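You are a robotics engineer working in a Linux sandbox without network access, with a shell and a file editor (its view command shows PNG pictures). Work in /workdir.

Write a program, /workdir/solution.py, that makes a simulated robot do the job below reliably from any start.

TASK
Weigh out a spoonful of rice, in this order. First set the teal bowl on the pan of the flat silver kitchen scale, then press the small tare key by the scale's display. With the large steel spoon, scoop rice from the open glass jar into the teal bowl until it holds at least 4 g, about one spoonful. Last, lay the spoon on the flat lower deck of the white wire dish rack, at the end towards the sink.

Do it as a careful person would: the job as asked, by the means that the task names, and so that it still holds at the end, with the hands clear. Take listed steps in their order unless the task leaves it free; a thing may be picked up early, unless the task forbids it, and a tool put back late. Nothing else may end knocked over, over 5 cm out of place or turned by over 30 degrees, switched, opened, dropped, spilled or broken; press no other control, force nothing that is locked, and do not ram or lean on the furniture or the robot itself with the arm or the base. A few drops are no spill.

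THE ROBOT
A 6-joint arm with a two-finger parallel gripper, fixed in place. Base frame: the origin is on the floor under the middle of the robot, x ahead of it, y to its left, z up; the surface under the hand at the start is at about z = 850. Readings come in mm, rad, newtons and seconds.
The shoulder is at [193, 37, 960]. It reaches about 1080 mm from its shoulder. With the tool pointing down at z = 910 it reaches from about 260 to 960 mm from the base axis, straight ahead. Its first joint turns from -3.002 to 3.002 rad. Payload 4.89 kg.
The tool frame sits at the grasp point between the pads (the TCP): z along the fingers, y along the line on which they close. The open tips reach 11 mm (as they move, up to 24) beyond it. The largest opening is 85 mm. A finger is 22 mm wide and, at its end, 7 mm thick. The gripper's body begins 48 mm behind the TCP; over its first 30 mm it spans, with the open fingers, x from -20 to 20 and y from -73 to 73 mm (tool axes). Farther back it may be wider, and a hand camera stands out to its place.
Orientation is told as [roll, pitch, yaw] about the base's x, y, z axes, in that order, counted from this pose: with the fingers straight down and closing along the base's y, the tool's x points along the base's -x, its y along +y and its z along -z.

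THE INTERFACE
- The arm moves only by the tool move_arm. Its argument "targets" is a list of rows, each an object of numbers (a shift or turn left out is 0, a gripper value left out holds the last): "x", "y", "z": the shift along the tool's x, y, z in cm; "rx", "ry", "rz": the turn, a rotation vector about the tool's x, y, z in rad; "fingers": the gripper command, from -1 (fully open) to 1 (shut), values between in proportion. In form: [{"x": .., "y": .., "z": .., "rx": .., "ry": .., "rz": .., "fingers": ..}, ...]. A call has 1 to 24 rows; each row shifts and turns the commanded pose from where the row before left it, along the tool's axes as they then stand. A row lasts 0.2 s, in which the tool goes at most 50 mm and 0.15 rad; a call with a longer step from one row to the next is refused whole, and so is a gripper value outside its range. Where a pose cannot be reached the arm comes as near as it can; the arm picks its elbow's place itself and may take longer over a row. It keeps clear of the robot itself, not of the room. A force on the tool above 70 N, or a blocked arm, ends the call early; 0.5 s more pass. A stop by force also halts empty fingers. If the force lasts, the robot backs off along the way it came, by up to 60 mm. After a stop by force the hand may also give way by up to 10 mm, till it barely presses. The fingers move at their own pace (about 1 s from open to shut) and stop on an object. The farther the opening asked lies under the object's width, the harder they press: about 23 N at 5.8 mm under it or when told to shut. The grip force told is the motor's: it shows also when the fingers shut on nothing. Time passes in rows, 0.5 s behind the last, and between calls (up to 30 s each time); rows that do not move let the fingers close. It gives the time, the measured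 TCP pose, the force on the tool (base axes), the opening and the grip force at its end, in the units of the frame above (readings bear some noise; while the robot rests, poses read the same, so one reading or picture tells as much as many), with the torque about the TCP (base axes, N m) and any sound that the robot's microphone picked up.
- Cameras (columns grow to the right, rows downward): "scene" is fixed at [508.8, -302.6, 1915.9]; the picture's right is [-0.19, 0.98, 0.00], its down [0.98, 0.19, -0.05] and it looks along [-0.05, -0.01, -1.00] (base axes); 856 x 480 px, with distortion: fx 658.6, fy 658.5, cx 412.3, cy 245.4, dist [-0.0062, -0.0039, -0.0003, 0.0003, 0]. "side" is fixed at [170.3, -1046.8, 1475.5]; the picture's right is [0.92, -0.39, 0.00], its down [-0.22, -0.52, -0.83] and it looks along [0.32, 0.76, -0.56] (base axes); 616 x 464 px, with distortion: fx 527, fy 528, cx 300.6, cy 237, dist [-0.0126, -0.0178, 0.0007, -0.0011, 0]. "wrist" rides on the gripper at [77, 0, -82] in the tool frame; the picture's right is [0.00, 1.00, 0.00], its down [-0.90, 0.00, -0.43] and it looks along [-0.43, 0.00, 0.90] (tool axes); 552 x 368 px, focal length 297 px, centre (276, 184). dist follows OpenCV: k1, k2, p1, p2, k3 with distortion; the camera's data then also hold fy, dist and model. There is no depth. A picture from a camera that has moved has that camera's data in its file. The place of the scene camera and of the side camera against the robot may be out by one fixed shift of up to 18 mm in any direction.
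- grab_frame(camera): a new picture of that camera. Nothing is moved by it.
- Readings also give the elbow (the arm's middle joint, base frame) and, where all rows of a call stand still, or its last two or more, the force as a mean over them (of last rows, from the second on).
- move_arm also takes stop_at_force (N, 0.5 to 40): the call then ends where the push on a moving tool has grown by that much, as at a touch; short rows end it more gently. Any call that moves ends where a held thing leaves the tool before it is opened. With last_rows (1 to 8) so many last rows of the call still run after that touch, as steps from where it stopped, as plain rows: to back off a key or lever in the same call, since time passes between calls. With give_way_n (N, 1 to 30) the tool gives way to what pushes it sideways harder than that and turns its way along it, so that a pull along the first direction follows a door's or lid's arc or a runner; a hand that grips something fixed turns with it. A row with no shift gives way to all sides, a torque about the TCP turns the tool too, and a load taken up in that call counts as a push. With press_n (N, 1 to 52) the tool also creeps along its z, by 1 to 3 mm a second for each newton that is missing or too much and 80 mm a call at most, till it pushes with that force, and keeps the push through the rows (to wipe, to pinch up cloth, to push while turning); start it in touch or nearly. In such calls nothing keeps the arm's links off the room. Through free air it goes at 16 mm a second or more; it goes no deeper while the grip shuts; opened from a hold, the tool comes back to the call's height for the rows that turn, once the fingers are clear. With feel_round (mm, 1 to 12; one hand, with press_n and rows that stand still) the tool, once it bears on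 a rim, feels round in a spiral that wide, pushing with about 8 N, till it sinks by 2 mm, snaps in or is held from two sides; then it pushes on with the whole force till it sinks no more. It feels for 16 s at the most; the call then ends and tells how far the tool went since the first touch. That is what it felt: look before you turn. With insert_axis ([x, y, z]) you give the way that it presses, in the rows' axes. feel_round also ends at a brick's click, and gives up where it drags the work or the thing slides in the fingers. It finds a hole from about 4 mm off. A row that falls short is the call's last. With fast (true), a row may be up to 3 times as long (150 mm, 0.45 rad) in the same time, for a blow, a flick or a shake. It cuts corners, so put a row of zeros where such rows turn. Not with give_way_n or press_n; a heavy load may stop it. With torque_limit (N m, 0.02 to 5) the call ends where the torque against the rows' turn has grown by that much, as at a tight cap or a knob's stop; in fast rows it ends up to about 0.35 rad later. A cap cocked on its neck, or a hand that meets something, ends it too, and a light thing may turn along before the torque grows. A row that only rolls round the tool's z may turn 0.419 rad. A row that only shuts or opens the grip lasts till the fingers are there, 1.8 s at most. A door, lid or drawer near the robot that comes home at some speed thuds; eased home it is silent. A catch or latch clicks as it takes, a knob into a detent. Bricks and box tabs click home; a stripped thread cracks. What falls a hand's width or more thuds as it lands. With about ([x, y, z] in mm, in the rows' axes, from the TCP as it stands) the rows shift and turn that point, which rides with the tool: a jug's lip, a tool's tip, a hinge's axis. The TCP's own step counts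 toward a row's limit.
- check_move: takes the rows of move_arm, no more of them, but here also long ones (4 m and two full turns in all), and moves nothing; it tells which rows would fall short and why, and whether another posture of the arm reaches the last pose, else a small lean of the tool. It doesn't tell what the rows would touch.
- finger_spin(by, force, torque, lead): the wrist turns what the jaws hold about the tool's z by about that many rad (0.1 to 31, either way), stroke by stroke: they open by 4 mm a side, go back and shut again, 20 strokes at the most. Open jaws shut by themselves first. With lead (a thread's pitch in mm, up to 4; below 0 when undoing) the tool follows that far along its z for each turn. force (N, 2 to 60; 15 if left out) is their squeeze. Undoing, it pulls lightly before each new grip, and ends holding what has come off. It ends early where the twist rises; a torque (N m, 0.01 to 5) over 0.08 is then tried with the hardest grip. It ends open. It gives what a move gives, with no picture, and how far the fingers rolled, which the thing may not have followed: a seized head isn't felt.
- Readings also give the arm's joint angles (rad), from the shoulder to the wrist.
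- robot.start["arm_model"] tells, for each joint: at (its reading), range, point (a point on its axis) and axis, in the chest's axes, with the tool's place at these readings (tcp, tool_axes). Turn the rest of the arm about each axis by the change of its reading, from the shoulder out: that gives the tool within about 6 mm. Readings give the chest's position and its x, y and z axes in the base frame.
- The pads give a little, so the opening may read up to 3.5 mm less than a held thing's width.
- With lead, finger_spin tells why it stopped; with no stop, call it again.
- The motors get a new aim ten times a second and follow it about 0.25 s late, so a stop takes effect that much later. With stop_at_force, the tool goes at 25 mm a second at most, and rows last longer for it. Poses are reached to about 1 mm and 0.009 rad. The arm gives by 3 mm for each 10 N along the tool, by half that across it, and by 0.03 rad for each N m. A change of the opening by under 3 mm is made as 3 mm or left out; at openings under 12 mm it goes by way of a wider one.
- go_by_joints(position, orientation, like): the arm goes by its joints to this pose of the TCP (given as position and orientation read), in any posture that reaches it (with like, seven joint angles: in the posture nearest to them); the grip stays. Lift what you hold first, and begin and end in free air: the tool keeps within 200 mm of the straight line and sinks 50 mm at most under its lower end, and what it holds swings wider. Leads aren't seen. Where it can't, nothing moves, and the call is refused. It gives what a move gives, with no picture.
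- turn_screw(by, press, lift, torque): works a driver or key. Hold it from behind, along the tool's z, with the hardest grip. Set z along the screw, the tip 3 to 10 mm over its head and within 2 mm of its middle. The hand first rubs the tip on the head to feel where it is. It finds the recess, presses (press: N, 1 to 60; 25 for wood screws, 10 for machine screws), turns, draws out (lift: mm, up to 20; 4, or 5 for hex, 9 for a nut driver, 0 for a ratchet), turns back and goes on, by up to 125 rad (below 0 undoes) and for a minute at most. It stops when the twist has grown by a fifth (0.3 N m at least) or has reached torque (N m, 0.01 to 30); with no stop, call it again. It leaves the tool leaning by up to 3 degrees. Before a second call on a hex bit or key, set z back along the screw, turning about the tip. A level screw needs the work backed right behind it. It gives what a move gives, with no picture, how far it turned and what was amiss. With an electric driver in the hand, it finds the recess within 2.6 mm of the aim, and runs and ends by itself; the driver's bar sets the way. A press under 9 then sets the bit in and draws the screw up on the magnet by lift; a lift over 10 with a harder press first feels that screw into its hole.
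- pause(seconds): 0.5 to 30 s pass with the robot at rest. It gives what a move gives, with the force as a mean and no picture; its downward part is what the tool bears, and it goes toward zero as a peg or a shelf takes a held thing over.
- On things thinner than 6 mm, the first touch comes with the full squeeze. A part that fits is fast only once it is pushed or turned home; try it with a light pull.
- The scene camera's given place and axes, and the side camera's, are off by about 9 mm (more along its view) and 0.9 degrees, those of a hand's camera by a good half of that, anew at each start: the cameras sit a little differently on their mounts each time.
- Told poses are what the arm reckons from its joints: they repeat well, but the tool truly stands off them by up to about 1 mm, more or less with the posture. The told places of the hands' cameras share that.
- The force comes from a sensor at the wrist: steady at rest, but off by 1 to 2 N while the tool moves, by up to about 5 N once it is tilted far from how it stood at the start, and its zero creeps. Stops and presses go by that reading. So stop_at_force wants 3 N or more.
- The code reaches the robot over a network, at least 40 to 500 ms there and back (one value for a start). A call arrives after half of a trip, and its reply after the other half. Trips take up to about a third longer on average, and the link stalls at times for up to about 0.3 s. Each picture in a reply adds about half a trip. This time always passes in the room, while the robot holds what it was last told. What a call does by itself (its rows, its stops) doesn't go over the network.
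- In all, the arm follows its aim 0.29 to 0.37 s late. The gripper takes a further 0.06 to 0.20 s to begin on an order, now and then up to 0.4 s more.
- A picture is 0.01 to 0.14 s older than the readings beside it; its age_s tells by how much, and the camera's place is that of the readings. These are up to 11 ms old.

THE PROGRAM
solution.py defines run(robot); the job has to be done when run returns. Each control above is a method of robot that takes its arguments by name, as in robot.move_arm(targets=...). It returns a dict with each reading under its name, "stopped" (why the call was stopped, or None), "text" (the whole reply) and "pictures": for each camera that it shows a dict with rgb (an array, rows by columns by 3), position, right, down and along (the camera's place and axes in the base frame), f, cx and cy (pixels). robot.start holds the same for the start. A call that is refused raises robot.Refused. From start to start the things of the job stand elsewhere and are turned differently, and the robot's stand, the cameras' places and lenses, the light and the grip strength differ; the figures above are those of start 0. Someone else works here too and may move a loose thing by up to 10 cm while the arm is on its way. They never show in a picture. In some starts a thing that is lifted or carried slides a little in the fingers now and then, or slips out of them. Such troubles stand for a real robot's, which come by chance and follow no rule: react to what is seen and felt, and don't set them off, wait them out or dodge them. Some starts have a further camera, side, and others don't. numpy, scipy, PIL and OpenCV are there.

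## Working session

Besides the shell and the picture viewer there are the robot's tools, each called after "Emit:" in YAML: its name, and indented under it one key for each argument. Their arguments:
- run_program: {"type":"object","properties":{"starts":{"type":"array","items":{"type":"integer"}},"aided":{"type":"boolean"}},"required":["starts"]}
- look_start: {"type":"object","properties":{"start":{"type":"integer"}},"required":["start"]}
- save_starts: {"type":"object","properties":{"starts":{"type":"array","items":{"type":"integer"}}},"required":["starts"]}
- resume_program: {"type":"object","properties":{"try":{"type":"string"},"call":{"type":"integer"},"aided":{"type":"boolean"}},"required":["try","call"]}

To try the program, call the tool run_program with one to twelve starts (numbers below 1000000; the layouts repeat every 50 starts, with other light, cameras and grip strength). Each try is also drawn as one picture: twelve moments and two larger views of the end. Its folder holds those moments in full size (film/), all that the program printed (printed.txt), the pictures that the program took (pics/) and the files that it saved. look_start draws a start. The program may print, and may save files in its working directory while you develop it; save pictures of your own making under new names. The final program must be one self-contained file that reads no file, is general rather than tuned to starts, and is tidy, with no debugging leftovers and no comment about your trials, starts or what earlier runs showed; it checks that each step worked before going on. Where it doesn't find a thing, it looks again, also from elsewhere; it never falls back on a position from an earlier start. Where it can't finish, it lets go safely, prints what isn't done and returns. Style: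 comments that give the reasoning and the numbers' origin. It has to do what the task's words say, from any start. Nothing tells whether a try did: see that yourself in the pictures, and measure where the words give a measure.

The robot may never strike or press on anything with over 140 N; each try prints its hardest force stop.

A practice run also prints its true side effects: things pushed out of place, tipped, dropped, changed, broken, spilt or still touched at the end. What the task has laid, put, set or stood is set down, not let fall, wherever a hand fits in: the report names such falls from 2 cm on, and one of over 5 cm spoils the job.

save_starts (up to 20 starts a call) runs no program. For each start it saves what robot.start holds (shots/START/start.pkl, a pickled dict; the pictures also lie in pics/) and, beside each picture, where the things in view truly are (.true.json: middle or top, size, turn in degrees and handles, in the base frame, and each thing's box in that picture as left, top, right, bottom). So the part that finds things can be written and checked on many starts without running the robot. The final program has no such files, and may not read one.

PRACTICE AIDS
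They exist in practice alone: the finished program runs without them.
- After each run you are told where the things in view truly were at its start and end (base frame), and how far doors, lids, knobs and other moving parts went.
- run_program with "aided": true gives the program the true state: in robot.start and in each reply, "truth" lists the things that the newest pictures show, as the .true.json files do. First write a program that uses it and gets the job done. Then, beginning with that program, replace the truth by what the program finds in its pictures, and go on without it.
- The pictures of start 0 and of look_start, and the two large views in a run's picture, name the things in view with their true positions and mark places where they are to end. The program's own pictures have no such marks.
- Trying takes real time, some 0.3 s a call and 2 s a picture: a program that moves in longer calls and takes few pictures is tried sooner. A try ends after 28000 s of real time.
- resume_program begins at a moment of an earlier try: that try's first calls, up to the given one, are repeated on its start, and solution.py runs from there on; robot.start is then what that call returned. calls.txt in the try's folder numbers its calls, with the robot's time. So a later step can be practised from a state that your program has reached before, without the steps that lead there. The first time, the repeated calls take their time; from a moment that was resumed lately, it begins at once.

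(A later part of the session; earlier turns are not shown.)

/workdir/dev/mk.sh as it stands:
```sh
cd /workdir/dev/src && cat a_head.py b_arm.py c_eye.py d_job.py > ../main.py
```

```bash
cd /workdir/dev && sh mk.sh && cp main.py ../solution.py && wc -l main.py src/*.py && cat exp_fd.py | tail -80
```

```text
  1215 main.py
   169 src/a_head.py
    97 src/b_arm.py
   353 src/c_eye.py
    22 src/c_stub.py
   596 src/d_job.py
  2452 total
import sys,pickle; sys.path.insert(0,'/workdir/dev')
import harness
from main import *
STATES=[(6,-1.57),(33,3.1),(-8,0.7),(0,-1.2)]
def go(robot):
    st=pickle.load(open('/workdir/shots/5/start.pkl','rb'))
    robot.start=dict(robot.start,arm_model=robot.start.get('arm_model',st['arm_model'])); robot.start.setdefault('chest position',st['chest position'])
    J=Job(robot); J.rack=np.array([642.53,-641.6,5.40958-2*np.pi]); arm=J.arm
    J.mount=np.array([1.7785,-1.3429,-4.1866,0.010609,-0.000377,0.008347])
    J.scale.place=np.array([263,-576,J.rack[2]]); J.bowl.place=np.array([266.,-577,0]); J.jar.place=np.array([440.,-485,0]); J.lid.place=np.array([560.,-448,0])
    J.spoon.place=J.edge_place(); J.dropped=True
    ts=J.take_spoon
    def rel(p): return (within(J.rack,at(p))[:2]-[COUNTER_EDGE,0]).round().tolist(),round(float(wrapped(p[2]-J.rack[2])),2)
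    def take(g):
        r=ts(g); s=robot.truth['spoon']; print('take',tuple(g),r,'seen',*rel(J.spoon.place),'true',*rel(np.r_[s['centre'][:2],np.radians(s['yaw'])]),s['tilt']); return r
    J.take_spoon=take
    J.hold_spoon(SCOOPING_GRIP); print('held',J.grip,robot.truth['spoon']['tilt'])
    for k in range(2):                   # lay it face down on purpose, push it inland, and recover again
        J.lay_on_edge(); J.look(); J.sees(J.spoon); J.turn_spoon_over(); J.look(); J.sees(J.spoon) or J.search(J.spoon)
        assert J.take_spoon(SLIDING_GRIPS[0]); J.slide_spoon(np.r_[at(J.rack,-360,120)[:2],J.rack[2]+(-1.6,2.0)[k]])
        print('again'); J.hold_spoon(SCOOPING_GRIP); print('held',J.grip,robot.truth['spoon']['tilt'])
def run(robot): harness.go(robot,go)
```

```bash
cd /workdir/dev && cat src/a_head.py src/b_arm.py
```

```text
"""Weigh out a spoonful of rice: bowl on the scale, tare, scoop, spoon into the dish rack.

Everything is found with the wrist camera, whose true seat is worked out first from a few
overlapping pictures. Lengths are in mm and angles in rad. A pose is the six numbers of the
robot's readings: x, y, z, roll, pitch, yaw.
"""
import copy
import itertools
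from collections import namedtuple

import cv2
import numpy as np
from scipy.optimize import least_squares, minimize
from scipy.spatial.transform import Rotation

UP = np.array([0.0, 0.0, 1.0])
COUNTER = 850.0                         # height of the worktop, from the robot's description

# The hand. The camera's seat is from the description; the rest was felt or taken from pictures.
FINGERS_DOWN = np.diag([-1.0, 1.0, -1.0])           # the tool's axes at roll = pitch = yaw = 0
CAMERA_AT = np.array([76.9, 0.0, -81.6])
CAMERA_AXES = np.array([(0, 1, 0), (-0.9026, 0, -0.4305), (-0.4305, 0, 0.9026)]).T    # right, down, along
TIP = 24.2                              # reach of the nearly shut finger tips beyond the TCP
HEEL = np.array([-11.0, 0.0, TIP])      # the tips' corner that is lowest when the hand leans back
TOE = np.array([11.0, 0.0, TIP])        # and when it leans forward
PAD = np.array([0.0, 0.0, 16.0])        # where a firm grip holds the handle, well up the pads

# Sizes of the things, measured in pictures. Places on the scale count from the middle of its
# pan and places on the rack from the middle of the lower deck's end by the sink; in both, x runs
# towards the wall and y along the worktop towards the sink.
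PAN_HEIGHT = 18.0
SCALE_BOX = np.array([[(-128, 93), (-86, 86), (0, PAN_HEIGHT)]])
KEY_AT, KEY_HEIGHT = (-104.0, -55.0), 21.0
DISPLAY_AT = (-104.0, 0.0)
BOWL_RADIUS, BOWL_HEIGHT = 67.5, 59.0
JAR_RADIUS, JAR_HEIGHT = 45.0, 148.0
SPOON_HALF = 94.5                       # the spoon's own frame: x from its middle to its lip, z up
LIP = np.array([SPOON_HALF, 0.0, 6.0])
BALANCE = 25                            # it balances about here, on its neck
DECK_HEIGHT = 51.0
RACK_FROM_SCALE = (295.0, 248.0)        # only where to look for the rack first
COUNTER_EDGE = -450.0                   # the worktop's front edge, in the rack's frame

# What the arm has to keep clear of, in the rack's frame: x, y and z ranges (z over the worktop).
FURNITURE = np.array([
    [(-152, -135), (-322, 118), (0, 154)],          # the rack's front side
    [(-152, 205), (106, 118), (0, 154)],            # its side towards the sink
    [(-150, 205), (-322, -99), (0, 277)],           # its upper tier
    [(66, 205), (-70, 92), (0, 147)],               # its cutlery cups
    [(-110, 260), (230, 502), (0, 260)],            # tap and bottle
    [(-145, 300), (-1500, 502), (620, 1500)],       # wall cupboards with their handles
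    [(-700, 300), (500, 600), (-850, 1500)],        # the wall at the worktop's end
], float)

# A grip on the spoon: how far the hand leans back from the lip, and where along the spoon it holds.
# On the bare worktop only the tips' last 2 mm meet the thin handle, which is too little to carry it
# by. So it is slid till the handle juts over the worktop's edge, and gripped firmly there.
Grip = namedtuple('Grip', 'lean along firm')
SCOOPING_GRIP = Grip(1.0, -64.0, True)  # keeps the hand out of the jar's way
RACK_GRIP = Grip(0.37, -64.0, True)     # the narrow rack wants the hand nearly upright
SLIDING_GRIPS = [Grip(lean, along, False) for lean in (0.3, 0.55, 0, 0.9, -0.3) for along in (-15, -40, -64, 15)]
SLIDING_GRIPS += [Grip(0.55, BALANCE, False), Grip(-0.3, BALANCE + 5, False)]       # for a spoon on the brink
# The fingers' way (inland, height) down to that place; it keeps the spoon over the worktop. It is
# an arc about the lip, so that a spoon which hangs in the fingers is pushed level, unjammed.
LAYING = [(130, 190), (130, 150), (95, 133), (60, 102), (35, 61), (25, 30), (0, 22), (0, 1)]

# A stop of the spoon's lip, counted from a vessel's axis and the worktop; the dip is in degrees.
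Lip = namedtuple('Lip', 'ahead height dip left', defaults=[0])
BESIDE_JAR = (45, 195, 60, -85)         # the camera sees all of the jar's ring, and the spoon clear of it
# The jar is 84 mm wide inside and filled to 80; from 100 to 118 it narrows to a neck of 64. The
# spoon goes in steeply, crosses to the far wall, and rises as flat as the near rim lets it.
INTO_JAR = [(5, 170, 70), (5, 85, 70)]
THROUGH_RICE = [(14, 70, 62), (30, 62, 59), (37, 68, 54), (37, 82, 49)]
OUT_OF_JAR = [(35, 96, 44), (27, 108, 42), (24, 120, 36), (23, 132, 27), (23, 146, 14), (23, 160, 3), (23, 195, 3)]
# Pouring keeps the fingers 165 high, over the jar beside the scale, and the lip well inside the bowl.
POURING = [(12, 195, 3), (12, 152, 12), (12, 117, 25), (8, 83, 40), (0, 55, 58), (-5, 50, 80), (-5, 50, 95)]

SAME_PLACE = 12                         # from close by, a spoon that lies on its face seems shifted by 7 mm
GRAMS_WANTED = 5                        # the display rounds, so 4 might be only 3.5 g


class Stuck(Exception):
    """A step can't be done."""


# ---------------------------------------------------------------- geometry

def turned(roll=0.0, pitch=0.0, yaw=0.0):
    return Rotation.from_euler('xyz', [roll, pitch, yaw]).as_matrix()


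def towards(heading):
    return np.array([np.cos(heading), np.sin(heading), 0.0])


def wrapped(angle):
    return (angle + np.pi) % (2 * np.pi) - np.pi


def flat_distance(a, b):
    return float(np.hypot(a[0] - b[0], a[1] - b[1]))


def apart(a, b):
    """How far two places are apart; a turn counts by what it does 80 mm from the middle."""
    return flat_distance(a, b) + 80 * abs(wrapped(a[2] - b[2]))


def at(place, x=0.0, y=0.0, height=0.0):
    """The point that lies at x, y in the frame of a place (x, y, heading), over the worktop."""
    return np.array([place[0], place[1], COUNTER + height]) + turned(yaw=place[2]) @ [x, y, 0.0]


def within(place, points):
    """The reverse of at()."""
    return (np.asarray(points) - at(place)) @ turned(yaw=place[2])


def axes_of(pose):
    return turned(*pose[3:]) @ FINGERS_DOWN


def pose_with(axes, tool_point, world_point):
    """The pose with these tool axes that brings a point riding with the tool to a given place."""
    angles = Rotation.from_matrix(axes @ FINGERS_DOWN).as_euler('xyz')
    return np.r_[world_point - axes @ tool_point, angles]


def raised(pose, by):
    return np.r_[pose[:3] + by * UP, pose[3:]]


def backed(pose, by):
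    return np.r_[pose[:3] - by * axes_of(pose)[:, 2], pose[3:]]


def rolled_over(pose):
    return pose_with(axes_of(pose) @ turned(yaw=np.pi), np.zeros(3), pose[:3])


def viewing(target, distance, yaw, pitch=0.35):
    """The pose that puts the target in the middle of the picture; pitch 0.44 looks straight down."""
    return pose_with(turned(0, pitch, yaw) @ FINGERS_DOWN, CAMERA_AT + distance * CAMERA_AXES[:, 2], target)


def seat_of(grip):
    """The held spoon's origin and axes in the tool's frame."""
    axes = turned(pitch=-grip.lean) @ np.diag([1.0, -1.0, -1.0])
    held_at = PAD if grip.firm else HEEL if grip.lean >= 0 else TOE
    return held_at - grip.along * axes[:, 0], axes


def spoon_pose(grip, point, goal, heading, dip=0.0):
    """The pose that brings a point of the held spoon to the goal, at this heading and dip."""
    origin, axes = seat_of(grip)
    return pose_with(turned(0, dip, heading) @ axes.T, origin + axes @ point, goal)


def lying_pose(grip, place, height=0.0, dip=0.0, swing=0.0):
    """The pose for this grip on a spoon that lies at a place, or is raised and turned at the fingers."""
    return spoon_pose(grip, (grip.along, 0, 0), at(place, grip.along, 0, height), place[2] + swing, dip)


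def between(a, b, step, turn):
    """Evenly spaced poses after a, up to b."""
    angle = np.linalg.norm(b[3:] - a[3:])
    count = max(1, int(np.ceil(max(np.linalg.norm(b[:3] - a[:3]) / step, angle / turn))))
    return [a + (b - a) * (i + 1) / count for i in range(count)]


# ---------------------------------------------------------------- the arm

class Arm:
    """Moves the hand through poses, and knows where its links stand for a pose."""

    def __init__(self, robot):
        self.robot = robot
        self.shoulder = np.add(robot.start['chest position'], robot.start['arm_model']['point'][0])
        self.note(robot.start)

    def note(self, reply):
        self.reply = reply
        self.opening = reply['opening']
        self.pose = self.unwound(np.r_[reply['position'], reply['orientation']])
        return reply

    def posture(self, pose):
        """The links' places and the angles that have limits. Lengths are those of arm_model."""
        axes = axes_of(pose)
        wrist = pose[:3] - 242 * axes[:, 2]
        span = wrist - self.shoulder
        bearing = np.arctan2(span[1], span[0]) - np.arcsin(min(1, 134 / np.hypot(*span[:2])))
        ahead, left = towards(bearing), towards(bearing + np.pi / 2)
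        link = np.cross(axes[:, 2], left)
        link /= max(np.linalg.norm(link), 1e-6)
        knuckle = wrist - 100 * link
        forearm_end = knuckle - 127 * left
        out, high = (forearm_end - self.shoulder) @ ahead, forearm_end[2] - self.shoulder[2]
        reach = np.hypot(out, high)
        rise = np.arctan2(high, out) + np.arccos(
            np.clip((425 ** 2 + reach ** 2 - 392 ** 2) / (2 * 425 * reach), -1, 1))
        elbow = self.shoulder + 425 * (np.cos(rise) * ahead + np.sin(rise) * UP) + 7 * left
        twist = np.arctan2(axes[:, 0] @ np.cross(link, axes[:, 2]), -axes[:, 0] @ link)
        # Neither stretched nor folded, the last joint off its stop (3.05), and the hand neither in line
        # with the wrist nor bent back against the forearm (check_move allows that up to -0.935).
        easy = 210 < reach < 790 and out > 60 and abs(twist) < 3.0 and -0.93 < axes[:, 2] @ left < 0.985
        links = [(wrist, knuckle, 50), (knuckle + 20 * left, forearm_end - 22 * left, 50),
                 (forearm_end, elbow, 60)]
        return bearing - twist, easy, links

    def unwound(self, pose):
        """The same pose with the yaw that the last joint reaches without passing its stop."""
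        yaw = self.posture(pose)[0]
        return np.r_[pose[:5], yaw + wrapped(pose[5] - yaw)]

    def balls(self, pose, opening):
        """Balls (x, y, z, radius) that cover the hand and arm, the 8 of the fingers first. The fingers'
        sizes are from the description; the other parts' and the links' radii are from pictures."""
        axes = axes_of(pose)
        half = opening / 2
        rods = [((0, s * (half + 3), 13), (0, s * (half + 8), -20), 11) for s in (-1, 1)]
        rods += [((0, s * (half + 14), -28), (0, s * (46 + half / 3), -68), 19) for s in (-1, 1)]
        rods += [((0, -22, -85), (0, 22, -85), 24), ((0, 0, -125), (0, 0, -175), 41),       # body
                 ((0, 0, -200), (0, 0, -265), 41), ((81, 0, -100), (81, 0, -100), 22),      # camera
                 ((70, 0, -108), (40, 0, -125), 8)]
        rods += [((-47, -14, z), (-47, 14, z), 12) for z in (-96, -116)]                    # box
        rods = [(pose[:3] + axes @ a, pose[:3] + axes @ b, r) for a, b, r in rods]
        rods += self.posture(pose)[2]
        counts = [4] * (len(rods) - 2) + [7, 14]
        return np.vstack([np.linspace(np.r_[a, r], np.r_[b, r], n) for (a, b, r), n in zip(rods, counts)])

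    def move(self, *poses, step=45.0, turn=0.13, **options):
        """Go through the poses, by at most step and turn a row. False if it stopped or fell short."""
        way = [self.pose]
        for pose in poses:
            way += between(way[-1], self.unwound(pose), step, turn)
        rows = []
        for a, b in zip(way, way[1:]):
            axes = axes_of(a)
            shift = axes.T @ (b[:3] - a[:3]) / 10
            spin = Rotation.from_matrix(axes.T @ axes_of(b)).as_rotvec()
            rows.append(dict(zip(('x', 'y', 'z', 'rx', 'ry', 'rz'), map(float, np.r_[shift, spin]))))
        for first in range(0, len(rows), 24):
            if self.note(self.robot.move_arm(targets=rows[first:first + 24], **options))['stopped']:
                return False
        return np.linalg.norm(self.pose[:3] - way[-1][:3]) < 10

    def touch(self, pose, force=4.0, step=2.0):
        """Creep towards the pose. True if something was touched on the way."""
        return not self.move(pose, step=step, stop_at_force=force)

    def rise(self, by=np.inf, step=15.0):
        """Straight up, to 240 at the most: that is over the jar and keeps the wrist under the cupboards."""
        self.move(raised(self.pose, np.clip(COUNTER + 240 - self.pose[2], 0, by)), step=step)

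    def roll_over(self):
        """Half a turn about the fingers, in the direction that the last joint has room for."""
        by = -np.copysign(np.pi, self.reply['joint angles'][-1])
        self.note(self.robot.move_arm(targets=[{'rz': by / 16}] * 16))

    def open_to(self, width):
        self.note(self.robot.move_arm(targets=[{'fingers': 1 - 2 * width / 85}]))

    def shut(self):
        self.open_to(0)
```

```bash
cd /workdir/dev && sed -n 1,310p src/d_job.py
```

```text
# ---------------------------------------------------------------- the job

class Job:
    """The steps of the task. Each looks afresh before it touches a thing, since things may be moved."""

    def __init__(self, robot):
        self.robot, self.arm = robot, Arm(robot)
        self.mount, self.view = np.zeros(6), None
        self.scale = Thing('scale', SCALE, 0.3, turns=True)
        self.bowl = Thing('teal bowl', BOWL, 0.25, heights=(0.0, PAN_HEIGHT))
        self.jar = Thing('jar', JAR, 0.25)
        self.lid = Thing('lid', LID, 0.5)
        self.spoon = Thing('spoon', SPOON, 0.3, turns=True, juts=True)
        self.rack = None
        self.held = None                # the bowl or the spoon
        self.dropped = False            # whether anything has slipped out of the fingers
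        self.bowl_seat = None           # the held bowl's foot and axes, in the tool's frame
        self.taken = self.grip = None   # the grip on the spoon: as it was taken, and as last seen

    # ---- keeping clear

    def load_balls(self, pose, droop):
        """Balls that cover what the hand holds; the spoon also as it would hang if it drooped."""
        if self.held is self.spoon:
            balls = np.array([(x, 0, 3, 7) for x in range(-88, 40, 21)] + [(58, 0, 4, 18), (77, 0, 4, 18)])
            seats = [seat_of(self.grip._replace(lean=self.grip.lean + more)) for more in (0, droop)]
        else:
            balls = np.array([(*(r * towards(a))[:2], z, 12) for a in np.arange(12) * np.pi / 6
                              for r, z in ((57, 49), (48, 28), (28, 11))])
            seats = [self.bowl_seat]
        return np.vstack([np.c_[pose[:3] + (origin + balls[:, :3] @ axes.T) @ axes_of(pose).T, balls[:, 3]]
                          for origin, axes in seats])

    def gaps(self, balls, ignore=None):
        """Each ball's distance from the furniture and from the things that stand about."""
        gap = np.inf
        for place, boxes in ((self.rack, FURNITURE), (self.scale.place, SCALE_BOX)):
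            points = within(place, balls[:, :3])[:, None]
            outside = np.maximum(0, np.maximum(boxes[..., 0] - points, points - boxes[..., 1]))
            gap = np.minimum(gap, np.linalg.norm(outside, axis=2).min(axis=1))
        for thing, radius, height in ((self.jar, JAR_RADIUS, JAR_HEIGHT), (self.lid, 39, 15),
                                      (self.bowl, BOWL_RADIUS, BOWL_HEIGHT + PAN_HEIGHT)):
            if thing.place is not None and thing not in (ignore, self.held):
                beside = np.hypot(*(balls[:, :2] - thing.place[:2]).T) - radius
                over = balls[:, 2] - COUNTER - height
                gap = np.minimum(gap, np.hypot(np.maximum(beside, 0), np.maximum(over, 0)))
        return gap - balls[:, 3]

    def room(self, poses, opening=None, ignore=None, load=False, droop=0.0):
        """The least room that the arm has at these poses; below 0 also where it can't stand so."""
        least = np.inf
        for pose in poses:
            if not self.arm.posture(pose)[1]:
                return -100.0
            balls = self.arm.balls(pose, self.arm.opening if opening is None else opening)
            x, _, z = within(self.rack, balls[8:, :3]).T                        # fingers may touch the worktop
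            over_counter = (np.hypot(np.maximum(COUNTER_EDGE - x, 0), np.maximum(z, 0)) - balls[8:, 3]).min()
            if load and self.held:
                balls = np.vstack([balls, self.load_balls(pose, droop)])
            least = min(least, over_counter + 10, self.gaps(balls, ignore).min())
        return least

    def best_way(self, ways, wanted, droop=0.0):
        """The first of these ways that leaves the room wanted, or as much as its ends allow; else
        the roomiest. None if all are blocked."""
        start, options = self.arm.pose, []
        for way in ways:
            way = [self.arm.unwound(pose) for pose in way]
            enough = min(wanted, self.room([start, way[-1]], load=True, droop=droop) - 1)
            poses = [p for a, b in zip([start] + way, way) for p in between(a, b, 25, 0.15)]
            room = self.room(poses, load=True, droop=droop)
            if room >= max(enough, -99):
                return way
            options.append((room, way))
        room, way = max(options, key=lambda option: option[0])
        return way if room > 0 else None

    def travel(self, goal, **pace):
        """Go to a pose in free air by the lowest way that leaves room; where the hand can't turn on
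        the way, it does so upright at either end. False if a load was lost."""
        ends = [[raised(pose, max(0.0, COUNTER + height - pose[2])) for pose in (self.arm.pose, goal)]
                for height in (0, 150, 200, 240, 280, 330)]
        detours = ([a, np.r_[spot[:3], 0, 0, a[5]], np.r_[spot[:3], 0, 0, b[5]], b, goal]
                   for a, b in ends for spot in (a, b))
        way = self.best_way(([a, b, goal] for a, b in ends), 30, droop=0.15) or self.best_way(detours, 30, droop=0.15)
        if way is None:
            raise Stuck('there is no free way for the arm')
        if self.arm.move(*way, **pace):
            return True
        if self.held and not self.holding():
            return False
        raise Stuck('the arm was stopped on its way')

    def holding(self):
        """Whether something is still between the shut fingers: rim and handle keep them 4 mm apart."""
        if self.held and self.arm.opening < 1.5:
            print('The %s slipped out with the hand %d mm high.' % (self.held.name, self.arm.pose[2] - COUNTER))
            self.held, self.dropped = None, True
        return self.held is not None

    # ---- finding things

    def look(self):
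        self.view = View(self.robot.grab_frame(camera='wrist')['pictures']['wrist'], self.arm.opening, self.mount)
        return self.view

    def look_at(self, target, distance=380.0, yaw=0.0, pitch=0.35):
        self.travel(viewing(target, distance, self.rack[2] + yaw, pitch))
        return self.look()

    def sees(self, thing):
        """Whether the last picture shows the thing near its last place, which is then corrected."""
        return thing.spot(self.view, self.rack, reach=120)

    def search(self, thing):
        """Look for a thing over its last place, then all along the worktop."""
        targets = [(at(self.rack, -330, y), yaw) for y, yaw in (
            (200, 0.0), (-20, 0.0), (-220, 0.0), (360, 0.0), (-80, 1.2), (200, 1.2), (60, -1.2))]
        if thing.place is not None:     # aiming past it keeps the fingers out of the line of sight
            targets.insert(0, (at(thing.place) + 40 * towards(self.rack[2]), 0.0))
        for target, yaw in targets:
            pose = viewing(target, 420 if self.held else 380, self.rack[2] + yaw)
            if self.room([pose], load=True) > 10:
                self.travel(pose)
                if thing.spot(self.look(), self.rack):
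                    return
        raise Stuck('the %s is nowhere in sight' % thing.name)

    def survey(self):
        """Find the scale, calibrate the camera from views around it, then find the rest."""
        arm = self.arm
        arm.open_to(85)
        # So close to its base and so high, the hand is clear of the room whichever way it faces.
        first = np.arctan2(arm.pose[1], arm.pose[0])
        for bearing in first + np.array([0, -0.5, -1.0, 0.5, 1.0]):
            arm.move(np.r_[420 * towards(bearing) + (COUNTER + 340) * UP, 0, -0.05, bearing])
            if self.scale.spot(self.look(), slack=3):
                break
        else:
            raise Stuck('the scale is nowhere in sight')
        scale = self.scale.place
        self.rack = np.r_[at(scale, *RACK_FROM_SCALE)[:2], scale[2]]
        # Quarter turns of the hand either way tell a shift of the camera from a tilt.
        views = [self.look_at(at(scale, x, y), 380, yaw, pitch) for x, y, yaw, pitch in (
            (-40, 100, -1.4, 0.0), (-30, 30, 0, 0.35), (-40, 200, 1.4, 0.1), (-30, 290, 0, 0.35))]
        rack_views = [self.look_at(at(self.rack, -50, y, 70), 430, 0, -0.3) for y in (-60, 60)]
        self.mount = calibrated(views + rack_views)
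        for view in views + rack_views:
            view.remount(self.mount)
        for y in (-160, 160, None):
            trials = grid(*(around(*axis) for axis in zip(self.rack, (140, 140, 0.12), (3, 3, 0.02))))
            rack, _, score = fit(rack_views[-2:], RACK, trials, (3, 3, 0.02, 0, 0), 1.5)
            if score > 0.2:
                break
            if y is None:
                raise Stuck('the dish rack is nowhere in sight')
            rack_views.append(self.look_at(at(self.rack, -50, y, 70), 430, 0, -0.3))
        self.rack = np.array(rack[:3], float)
        for thing, order in ((self.scale, (1, 0)), (self.jar, (2, 0, 3, 1)), (self.spoon, (3, 2))):
            if not any(thing.spot(views[k], self.rack) for k in order):
                self.search(thing)
        self.lid.spot(rack_views[1], self.rack)

    def close_in(self, thing, pose_for, hover):
        """Hover by a thing till a fresh picture shows it where it was thought to be, then give the
        pose for it. None if it has gone or can't be reached."""
        for _ in range(4):
            before, pose = thing.place, pose_for(thing.place)
            if pose is None or not self.travel(hover(pose), step=30 if self.held else 45):
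                return None
            self.look()
            if not self.sees(thing):
                return None
            if apart(thing.place, before) < 6:
                return pose_for(thing.place)
        return None

    def unmoved(self, thing):
        """A last look before the fingers shut."""
        before = thing.place
        self.look()
        return self.sees(thing) and apart(thing.place, before) < SAME_PLACE

    # ---- the bowl

    def pinch_pose(self, foot):
        """Pinching the bowl's wall, from the side away from the sink or the nearest that has room.
        The wall flares by 0.3 rad and is 63 mm from the bowl's axis at 53 mm height; the pads lie
        flat on it, so the bowl hangs level."""
        options = []
        for swing in (0, 0.5, -0.5, 1.0, -1.0, 1.5, -1.5, 2.0, -2.0):
            yaw = self.rack[2] + swing
            pose = pose_with(turned(0.3, 0, yaw) @ FINGERS_DOWN, np.zeros(3),
                             foot + 63 * towards(yaw - np.pi / 2) + 53 * UP)
            options.append((min(25, self.room([pose, backed(pose, 70)], 42, self.bowl)), pose))
        room, pose = max(options, key=lambda option: option[0])
        return pose if room > 3 else None

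    def bowl_foot(self, place):
        """The middle of the bowl's foot, on the scale or on the worktop."""
        low, high = SCALE_BOX[0].T
        middle = within(self.scale.place, at(place, height=1))
        return at(place, height=PAN_HEIGHT * np.all((low < middle) & (middle < high)))

    def bowl_on_pan(self):
        """Within 25 mm of the middle the foot is all on the pan, and the rim leaves the key free."""
        return flat_distance(self.bowl.place, self.scale.place) < 25

    def take_bowl(self):
        """Come along the wall with 18 mm of play on either side, and stop at any touch."""
        arm = self.arm
        arm.open_to(42)
        pose = self.close_in(self.bowl, lambda place: self.pinch_pose(self.bowl_foot(place)),
                             lambda pose: backed(pose, 70))
        if pose is None:
            return False
        arm.move(backed(pose, 45))
        if not arm.touch(pose, 5, 5) and self.unmoved(self.bowl):
            arm.shut()
            self.held = self.bowl
            axes = axes_of(arm.pose)
            self.bowl_seat = axes.T @ (self.bowl_foot(self.bowl.place) - arm.pose[:3]), axes.T
            if self.holding() and arm.move(raised(arm.pose, 30), step=15) and self.holding():
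                return True
            self.held = None
            arm.open_to(42)
        arm.move(backed(arm.pose, 80), step=20)
        return False

    def put_bowl(self, foot):
        """Lower the bowl till it stands, and let go. It may have sunk a few mm in the fingers."""
        arm = self.arm
        origin, axes = self.bowl_seat
        tool = axes_of(arm.pose)
        down = pose_with(Rotation.align_vectors([UP], [tool @ axes[:, 2]])[0].as_matrix() @ tool, origin, foot)
        if self.travel(raised(down, 40), step=30) and arm.move(raised(down, 18), step=12):
            arm.touch(raised(down, -10))
            self.bowl.place = np.r_[foot[:2], 0]
        self.held = None
        arm.open_to(36)
        arm.move(backed(arm.pose, 70), step=20)

    def set_bowl(self):
        """Take and put the bowl till a picture shows it on the pan."""

        def on_pan(place):
            return self.pinch_pose(at(place, height=PAN_HEIGHT))

        def hover(pose):                # from a little short of the pan, the display is in view too
            return raised(pose, 50) - np.r_[55 * towards(self.rack[2]), 0, 0, 0]

        for _ in range(7):
            if self.holding():
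                if self.close_in(self.scale, on_pan, hover) is not None:
                    self.put_bowl(at(self.scale.place, height=PAN_HEIGHT))
                elif self.holding():
                    self.search(self.scale)
                continue
            self.search(self.bowl)
            self.sees(self.scale)
            if self.bowl_on_pan():
                return
            self.take_bowl()
        raise Stuck('the bowl would not get onto the pan')

    # ---- the scale

    def read_scale(self):
        """Read the display; a held spoon is kept pointing along the worktop, beside the display."""
        for swing in (0, 0.3, -0.3, None, 0, 0.3):
            if swing is None:
                self.search(self.scale)
                continue
            if self.held:
                self.look_at(at(self.scale.place, -45, -15, PAN_HEIGHT), 340, np.pi / 2 + swing, 0.45)
            else:
                self.look_at(at(self.scale.place, -90, 0, PAN_HEIGHT), 230, swing, 0.2)
            grams = read_display(self.view, self.scale.place) if self.sees(self.scale) else None
            if grams is not None:
                return grams
        raise Stuck("the scale's display can't be read")

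    def tare(self):
        """Press with the shut finger tips, harder each time up to a key's 40 N, till the display shows 0."""
        arm = self.arm
        arm.shut()

        def on_key(place):
            return pose_with(turned(yaw=place[2]) @ FINGERS_DOWN, TIP * UP, at(place, *KEY_AT, KEY_HEIGHT))

        if self.read_scale() == 0:
            raise Stuck("the scale doesn't show the bowl's weight")
        for force in (8, 12, 20, 30, 40):
            pose = self.close_in(self.scale, on_key, lambda pose: raised(pose, 70))
            if pose is not None:
                arm.move(raised(pose, 8), step=20)
                arm.touch(raised(pose, -4 - 0.3 * force), force, 1)     # the arm gives 0.3 mm a newton
                arm.move(raised(pose, 70), step=20)
            if self.read_scale() == 0:
                return
        raise Stuck("the scale won't go to zero")

    # ---- the spoon

    def handle_pose(self, place, grip):
        """The pose that brings the fingers round the lying spoon for this grip, and the room that it
        leaves. For any firm grip the hand comes leaning, since only then it sees the whole spoon."""
```

```bash
cd /workdir/dev && sed -n 310,600p src/d_job.py
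```

```text
        def inland(xs, ys):             # how far inside the worktop's edge the innermost of these corners is
            return max(within(self.rack, at(place, grip.along + x, y))[0] for x in xs for y in ys) - COUNTER_EDGE

        if grip.firm:
            poses = [lying_pose(SCOOPING_GRIP, place), lying_pose(RACK_GRIP, place)]
            # The open fingers, 22 by 44 mm, have to pass the edge; much farther out, a brush would tip the spoon off.
            margin = np.inf if -28 < inland((-11, 11), (-22, 22)) < -3 else -100.0
        else:                           # a little askew where that keeps the last joint off its stop
            poses = [max((lying_pose(grip, place, swing=swing) for swing in (0, 0.15, -0.15)),
                         key=lambda pose: self.arm.posture(pose)[1])]
            margin = inland([0], (-13, 13))         # one tip at least has to feel the worktop
        return poses[0], min(margin, self.room([raised(pose, by) for pose in poses for by in (0, 40, 80)], 26))

    def take_spoon(self, grip):
        """Grip the 12 mm wide handle by its edges and lift it a little. False if it didn't come along."""
        arm = self.arm

        def on_handle(place):
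            pose, room = self.handle_pose(place, grip)
            return pose if room > 5 else None

        arm.open_to(26)
        pose = self.close_in(self.spoon, on_handle, lambda pose: raised(pose, 50))
        if pose is None:
            return False
        arm.move(raised(pose, 22 if grip.firm else 10), step=15)
        if grip.firm:
            there = not arm.touch(pose, 4, 4)
        else:                           # the tips feel for the worktop and shut just over it
            there = (arm.touch(raised(pose, -6), 4, 1.5) and abs(arm.pose[2] - pose[2]) < 3
                     and arm.move(raised(arm.pose, 0.3)))
        if there and self.unmoved(self.spoon):
            if grip.firm:
                arm.move(lying_pose(grip, self.spoon.place), turn=0.1)
            arm.shut()
            self.held, self.taken, self.grip = self.spoon, grip, grip
            if self.holding() and arm.move(raised(arm.pose, 30 if grip.firm else 3), step=10) and self.holding():
                return True
            self.held = None
            arm.open_to(26)
        arm.rise(50)
        return False

    def grip_seen(self):
        """Whether the last picture shows how the spoon sits in the fingers; the grip is corrected."""
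        grip = find_in_hand(self.view, self.grip) if self.holding() else None
        self.grip = grip or self.grip
        return grip is not None

    def held_with(self, grip):
        """Whether the spoon was taken with this grip and, when last seen, still sat much that way.
        With more droop the hand has no room by the jar, and with more slide the pads near the handle's end."""
        return (self.holding() and self.taken == grip and -0.15 < self.grip.lean - grip.lean < 0.24
                and abs(self.grip.along - grip.along) < 10)

    def seated(self):
        """Shut fingers also hold a spoon that has swung down; only a picture tells."""
        self.look()
        return self.grip_seen() and self.held_with(self.taken)

    def release_spoon(self, place):
        """Let go and rise. False if the spoon had already left the fingers."""
        held = self.holding()
        if held:
            self.held, self.spoon.place = None, place
            self.arm.open_to(24)
        self.arm.rise(60)
        return held

    def edge_place(self):
        """Where the spoon can lie with 8 mm between the open fingers and the worktop's edge. It
        points askew, so that the leaning hand passes the robot's own shoulder."""
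        options = []
        for y, askew in itertools.product((280, 250, 310, 220, 190), (-0.5, -0.35, -0.65)):
            heading = self.rack[2] + askew
            corner = np.r_[at(self.rack, COUNTER_EDGE - 8, y)[:2], heading]
            place = np.r_[at(corner, -SCOOPING_GRIP.along - 11, -22)[:2], heading]
            beside = self.gaps(np.array([(*at(place, x), 25) for x in (0, 70, 150)])).min()
            options.append((min(self.handle_pose(place, SCOOPING_GRIP)[1], beside, 12), place))
        room, place = max(options, key=lambda option: option[0])
        if room < 8:
            raise Stuck("there is no room for the spoon at the worktop's edge")
        return place

    def edge_poses(self, grip, way):
        place = self.edge_place()
        return [lying_pose(grip, np.r_[at(place, inland)[:2], place[2]], height) for inland, height in way]

    def lift_spoon(self):
        """Lift it with all of it over the 180 mm of wood between the worktop's edge and the sink's rim."""
        y = within(self.rack, at(self.edge_place()))[1] - 55
        place = np.r_[at(self.rack, COUNTER_EDGE + 90, y)[:2], self.rack[2] - 0.8]
        return all(self.travel(lying_pose(self.taken, place, height), step=30) for height in (30, 190))

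    def slide_spoon(self, place):
        """Skim the spoon to a place, turning it where its middle is well inside the worktop."""
        here, ways = self.spoon.place, []
        y = within(self.rack, at(place))[1]
        for x, along in itertools.product((-390, -415, -360), (0, 60, -60)):
            middle = at(self.rack, x, y + along)[:2]
            turn = (self.arm.unwound(lying_pose(self.grip, np.r_[middle, place[2]])) - self.arm.pose)[5]
            stops = [np.r_[middle, place[2] - share * turn] for share in np.linspace(0.9, 0, 10)]
            ways += [[lying_pose(self.grip, stop, 3) for stop in first + stops + [place]]
                     for first in ([], [np.r_[here[:2], stops[0][2]]])]
        way = self.best_way(ways, 8)
        if self.arm.move(*way, step=20) if way else self.travel(lying_pose(self.grip, place, 20), step=30):
            self.arm.move(lying_pose(self.grip, place, 0.7), step=10)
        self.release_spoon(place)

    def lay_spoon(self, place, hover, *way):
        """Set the firmly held spoon down and let go. False if it slipped out on the way."""
        if self.travel(hover, step=30) and not self.arm.move(*way, step=5, stop_at_force=15) and self.holding():
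            raise Stuck('something is in the way under the spoon')
        return self.release_spoon(place)

    def lay_on_edge(self):
        place = self.edge_place()
        if self.grip.firm:              # the worktop itself pushes a drooping spoon back up, with about 4 N
            grip = Grip(min(self.grip.lean, self.taken.lean), min(self.grip.along, self.taken.along), True)
            self.lay_spoon(place, *self.edge_poses(SCOOPING_GRIP, LAYING[:-2]), *self.edge_poses(grip, LAYING[-2:]))
        else:
            self.slide_spoon(place)

    def turn_spoon_over(self):
        """A spoon that fell on its face is lifted, rolled over with the hand, and laid down again."""
        self.spoon.parts = SPOON_FACE_DOWN
        taken = self.take_spoon(SCOOPING_GRIP)
        self.spoon.parts = SPOON
        if taken and self.lift_spoon():
            self.arm.roll_over()
            # Pushed level by more than a radian, the handle ends 6 mm lower on the pads.
            way = [raised(rolled_over(pose), 6) for pose in self.edge_poses(SCOOPING_GRIP, LAYING)]
            self.lay_spoon(self.edge_place(), *way)
            self.arm.rise(90)
            self.arm.roll_over()

    def spoon_face_down(self):
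        place = self.spoon.place
        view = self.look_at(at(place, 30, 25), 240, place[2] - self.rack[2] + np.pi / 2, -0.3)
        return face_down(view.without_floor(self.rack), place)

    def hold_spoon(self, grip):
        """Get the spoon into the fingers with this firm grip, from wherever it is."""
        for _ in range(10):
            if self.holding():
                self.lay_on_edge()
            self.look()
            if not self.sees(self.spoon):
                self.search(self.spoon)
                self.sees(self.jar)
            if self.handle_pose(self.spoon.place, grip)[1] <= 5:
                self.take_spoon(max(SLIDING_GRIPS, key=lambda g: min(18, self.handle_pose(self.spoon.place, g)[1])))
            elif self.dropped and grip == SCOOPING_GRIP and self.spoon_face_down():
                self.turn_spoon_over()
            elif self.take_spoon(grip) and self.lift_spoon() and self.seated():
                return
        raise Stuck('the spoon would not stay in the fingers')

    # ---- the rice

    def lip_poses(self, vessel, heading, way):
        frame = np.r_[vessel.place[:2], heading]
        return [spoon_pose(self.grip, LIP, at(frame, lip.ahead, lip.left, lip.height), heading, np.radians(lip.dip))
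                for lip in itertools.starmap(Lip, way)]

    def come_by(self, vessel, first, way, **pace):
        """Hold the spoon by a vessel till a fresh picture shows both as they were thought to be. Gives
        the heading for the way on: away from the sink, or the nearest that has room. None if the
        spoon has to be taken anew."""
        for _ in range(5):
            room, heading = max(((min(12, self.room(self.lip_poses(vessel, h, [first] + way), ignore=vessel)), h)
                                 for h in self.rack[2] - np.pi / 2 + np.array([0, 0.3, -0.3, 0.6, -0.6, 0.9, 1.2])),
                                key=lambda option: option[0])
            if room < 3:
                if self.held_with(SCOOPING_GRIP):
                    raise Stuck('there is no room for the hand by the %s' % vessel.name)
                break
            place, lean = vessel.place, self.grip.lean
            if not self.travel(self.lip_poses(vessel, heading, [first])[0], **pace):
                return None
            self.look()
            seated = self.grip_seen() and abs(self.grip.lean - lean) < 0.04     # 6 mm at the lip
            if not self.sees(vessel):
                self.search(vessel)
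            elif seated and apart(vessel.place, place) < 6:
                return heading
            if not self.holding():
                return None
        self.lay_on_edge()
        return None

    def scoop(self):
        """Bring up a spoonful. False if that has to be begun anew."""
        arm = self.arm
        way = INTO_JAR + THROUGH_RICE + OUT_OF_JAR
        heading = self.come_by(self.jar, BESIDE_JAR, way, step=30)
        if heading is None or not self.held_with(SCOOPING_GRIP):
            return False
        poses = self.lip_poses(self.jar, heading, way)
        # Grains that jam give short peaks of 8 N and more, so only a harder push counts as a hit.
        if (arm.move(poses[0], step=15) and not arm.touch(poses[1], 5, 5)
                and arm.move(*poses[2:-1], step=5, turn=0.05, stop_at_force=20) and arm.move(poses[-1], step=10)):
            return self.holding()
        if self.holding():              # it met the glass: back to the jar's middle and straight up
            origin, axes = seat_of(self.grip)
            lip = arm.pose[:3] + axes_of(arm.pose) @ (origin + axes @ LIP)
            ahead, _, dip = INTO_JAR[0]
            arm.move(*self.lip_poses(self.jar, heading, [(ahead, max(lip[2] - COUNTER, 90), dip), INTO_JAR[0]]),
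                     step=6, turn=0.06)
        return False

    def pour(self):
        """Carry the rice level and slowly, then tip the spoon past upright so that the grains slide off."""
        heading = self.come_by(self.bowl, POURING[0], POURING, step=15, turn=0.05)
        if heading is not None:
            poses = self.lip_poses(self.bowl, heading, POURING)
            if self.arm.move(*poses, step=12, turn=0.08):
                self.arm.move(raised(poses[-1], 100), step=25)

    def fill_bowl(self):
        """The jar's neck keeps the spoon so steep that it brings up only 0.5 to 2 g at a time."""
        for _ in range(24):
            if not self.held_with(SCOOPING_GRIP):
                self.hold_spoon(SCOOPING_GRIP)
            if self.scoop():
                self.pour()
                if not self.bowl_on_pan():
                    if self.holding():
                        self.lay_on_edge()
                    self.set_bowl()
                grams = self.read_scale()
                print('The scale shows %d g.' % grams)
                if grams >= GRAMS_WANTED:
                    return
        raise Stuck('too little rice came up')

    # ---- putting away

    def rack_spoon(self):
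        """The spoon goes across the wires, so that it can't slip between them. It is let go with its
        bowl resting squarely on the deck, since a bowl that stands on its rim topples and may jump.
        This place leaves the hand 10 mm from the rack's rim, and the forearm as much from its upper tier."""
        place = np.r_[at(self.rack, -13, -17)[:2], self.rack[2] - 0.8]
        down = lying_pose(RACK_GRIP, place, DECK_HEIGHT + 19, dip=0.15)
        if self.room([way(down, by) for way in (backed, raised) for by in (0, 40, 80, 150)], 24) < 5:
            raise Stuck('there is no room for the hand in the rack')
        for _ in range(3):
            self.hold_spoon(RACK_GRIP)
            if self.travel(backed(down, 150), step=30) and self.seated():
                laid = self.lay_spoon(place, self.arm.pose, down)       # the slanting way passes the cups' rim
                there = handle_on_deck(self.look(), place)
                self.arm.rise(step=20)
                if there:
                    if not laid:        # fishing it off the wires again would only risk a second fall
                        print('The spoon lies in its place on the deck, but it fell there and was not set down.')
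                    return
        raise Stuck('the spoon would not get into the rack')

    def let_go(self):
        """Put down what the hand holds, on the worktop if it can, else on whatever is below."""
        arm = self.arm
        try:
            if self.holding() and self.held is self.spoon:
                self.lay_on_edge()
            elif self.held:
                self.put_bowl(self.bowl_foot(self.bowl.place))
        except (Stuck, self.robot.Refused):
            arm.touch(raised(arm.pose, COUNTER - arm.pose[2]), 4, 5)
            self.held = None
            arm.open_to(30)
        arm.rise()


def run(robot):
    job = Job(robot)
    steps = [('looking round', job.survey), ('setting the bowl on the scale', job.set_bowl),
             ('taring', job.tare), ('scooping the rice', job.fill_bowl),
             ('laying the spoon in the rack', job.rack_spoon)]
    for done, (_, step) in enumerate(steps):
        try:
            step()
        except (Stuck, robot.Refused) as trouble:
            job.let_go()
            print('Not done: %s (%s).' % (', '.join(name for name, _ in steps[done:]), trouble))
            return
    print('Done.')
```

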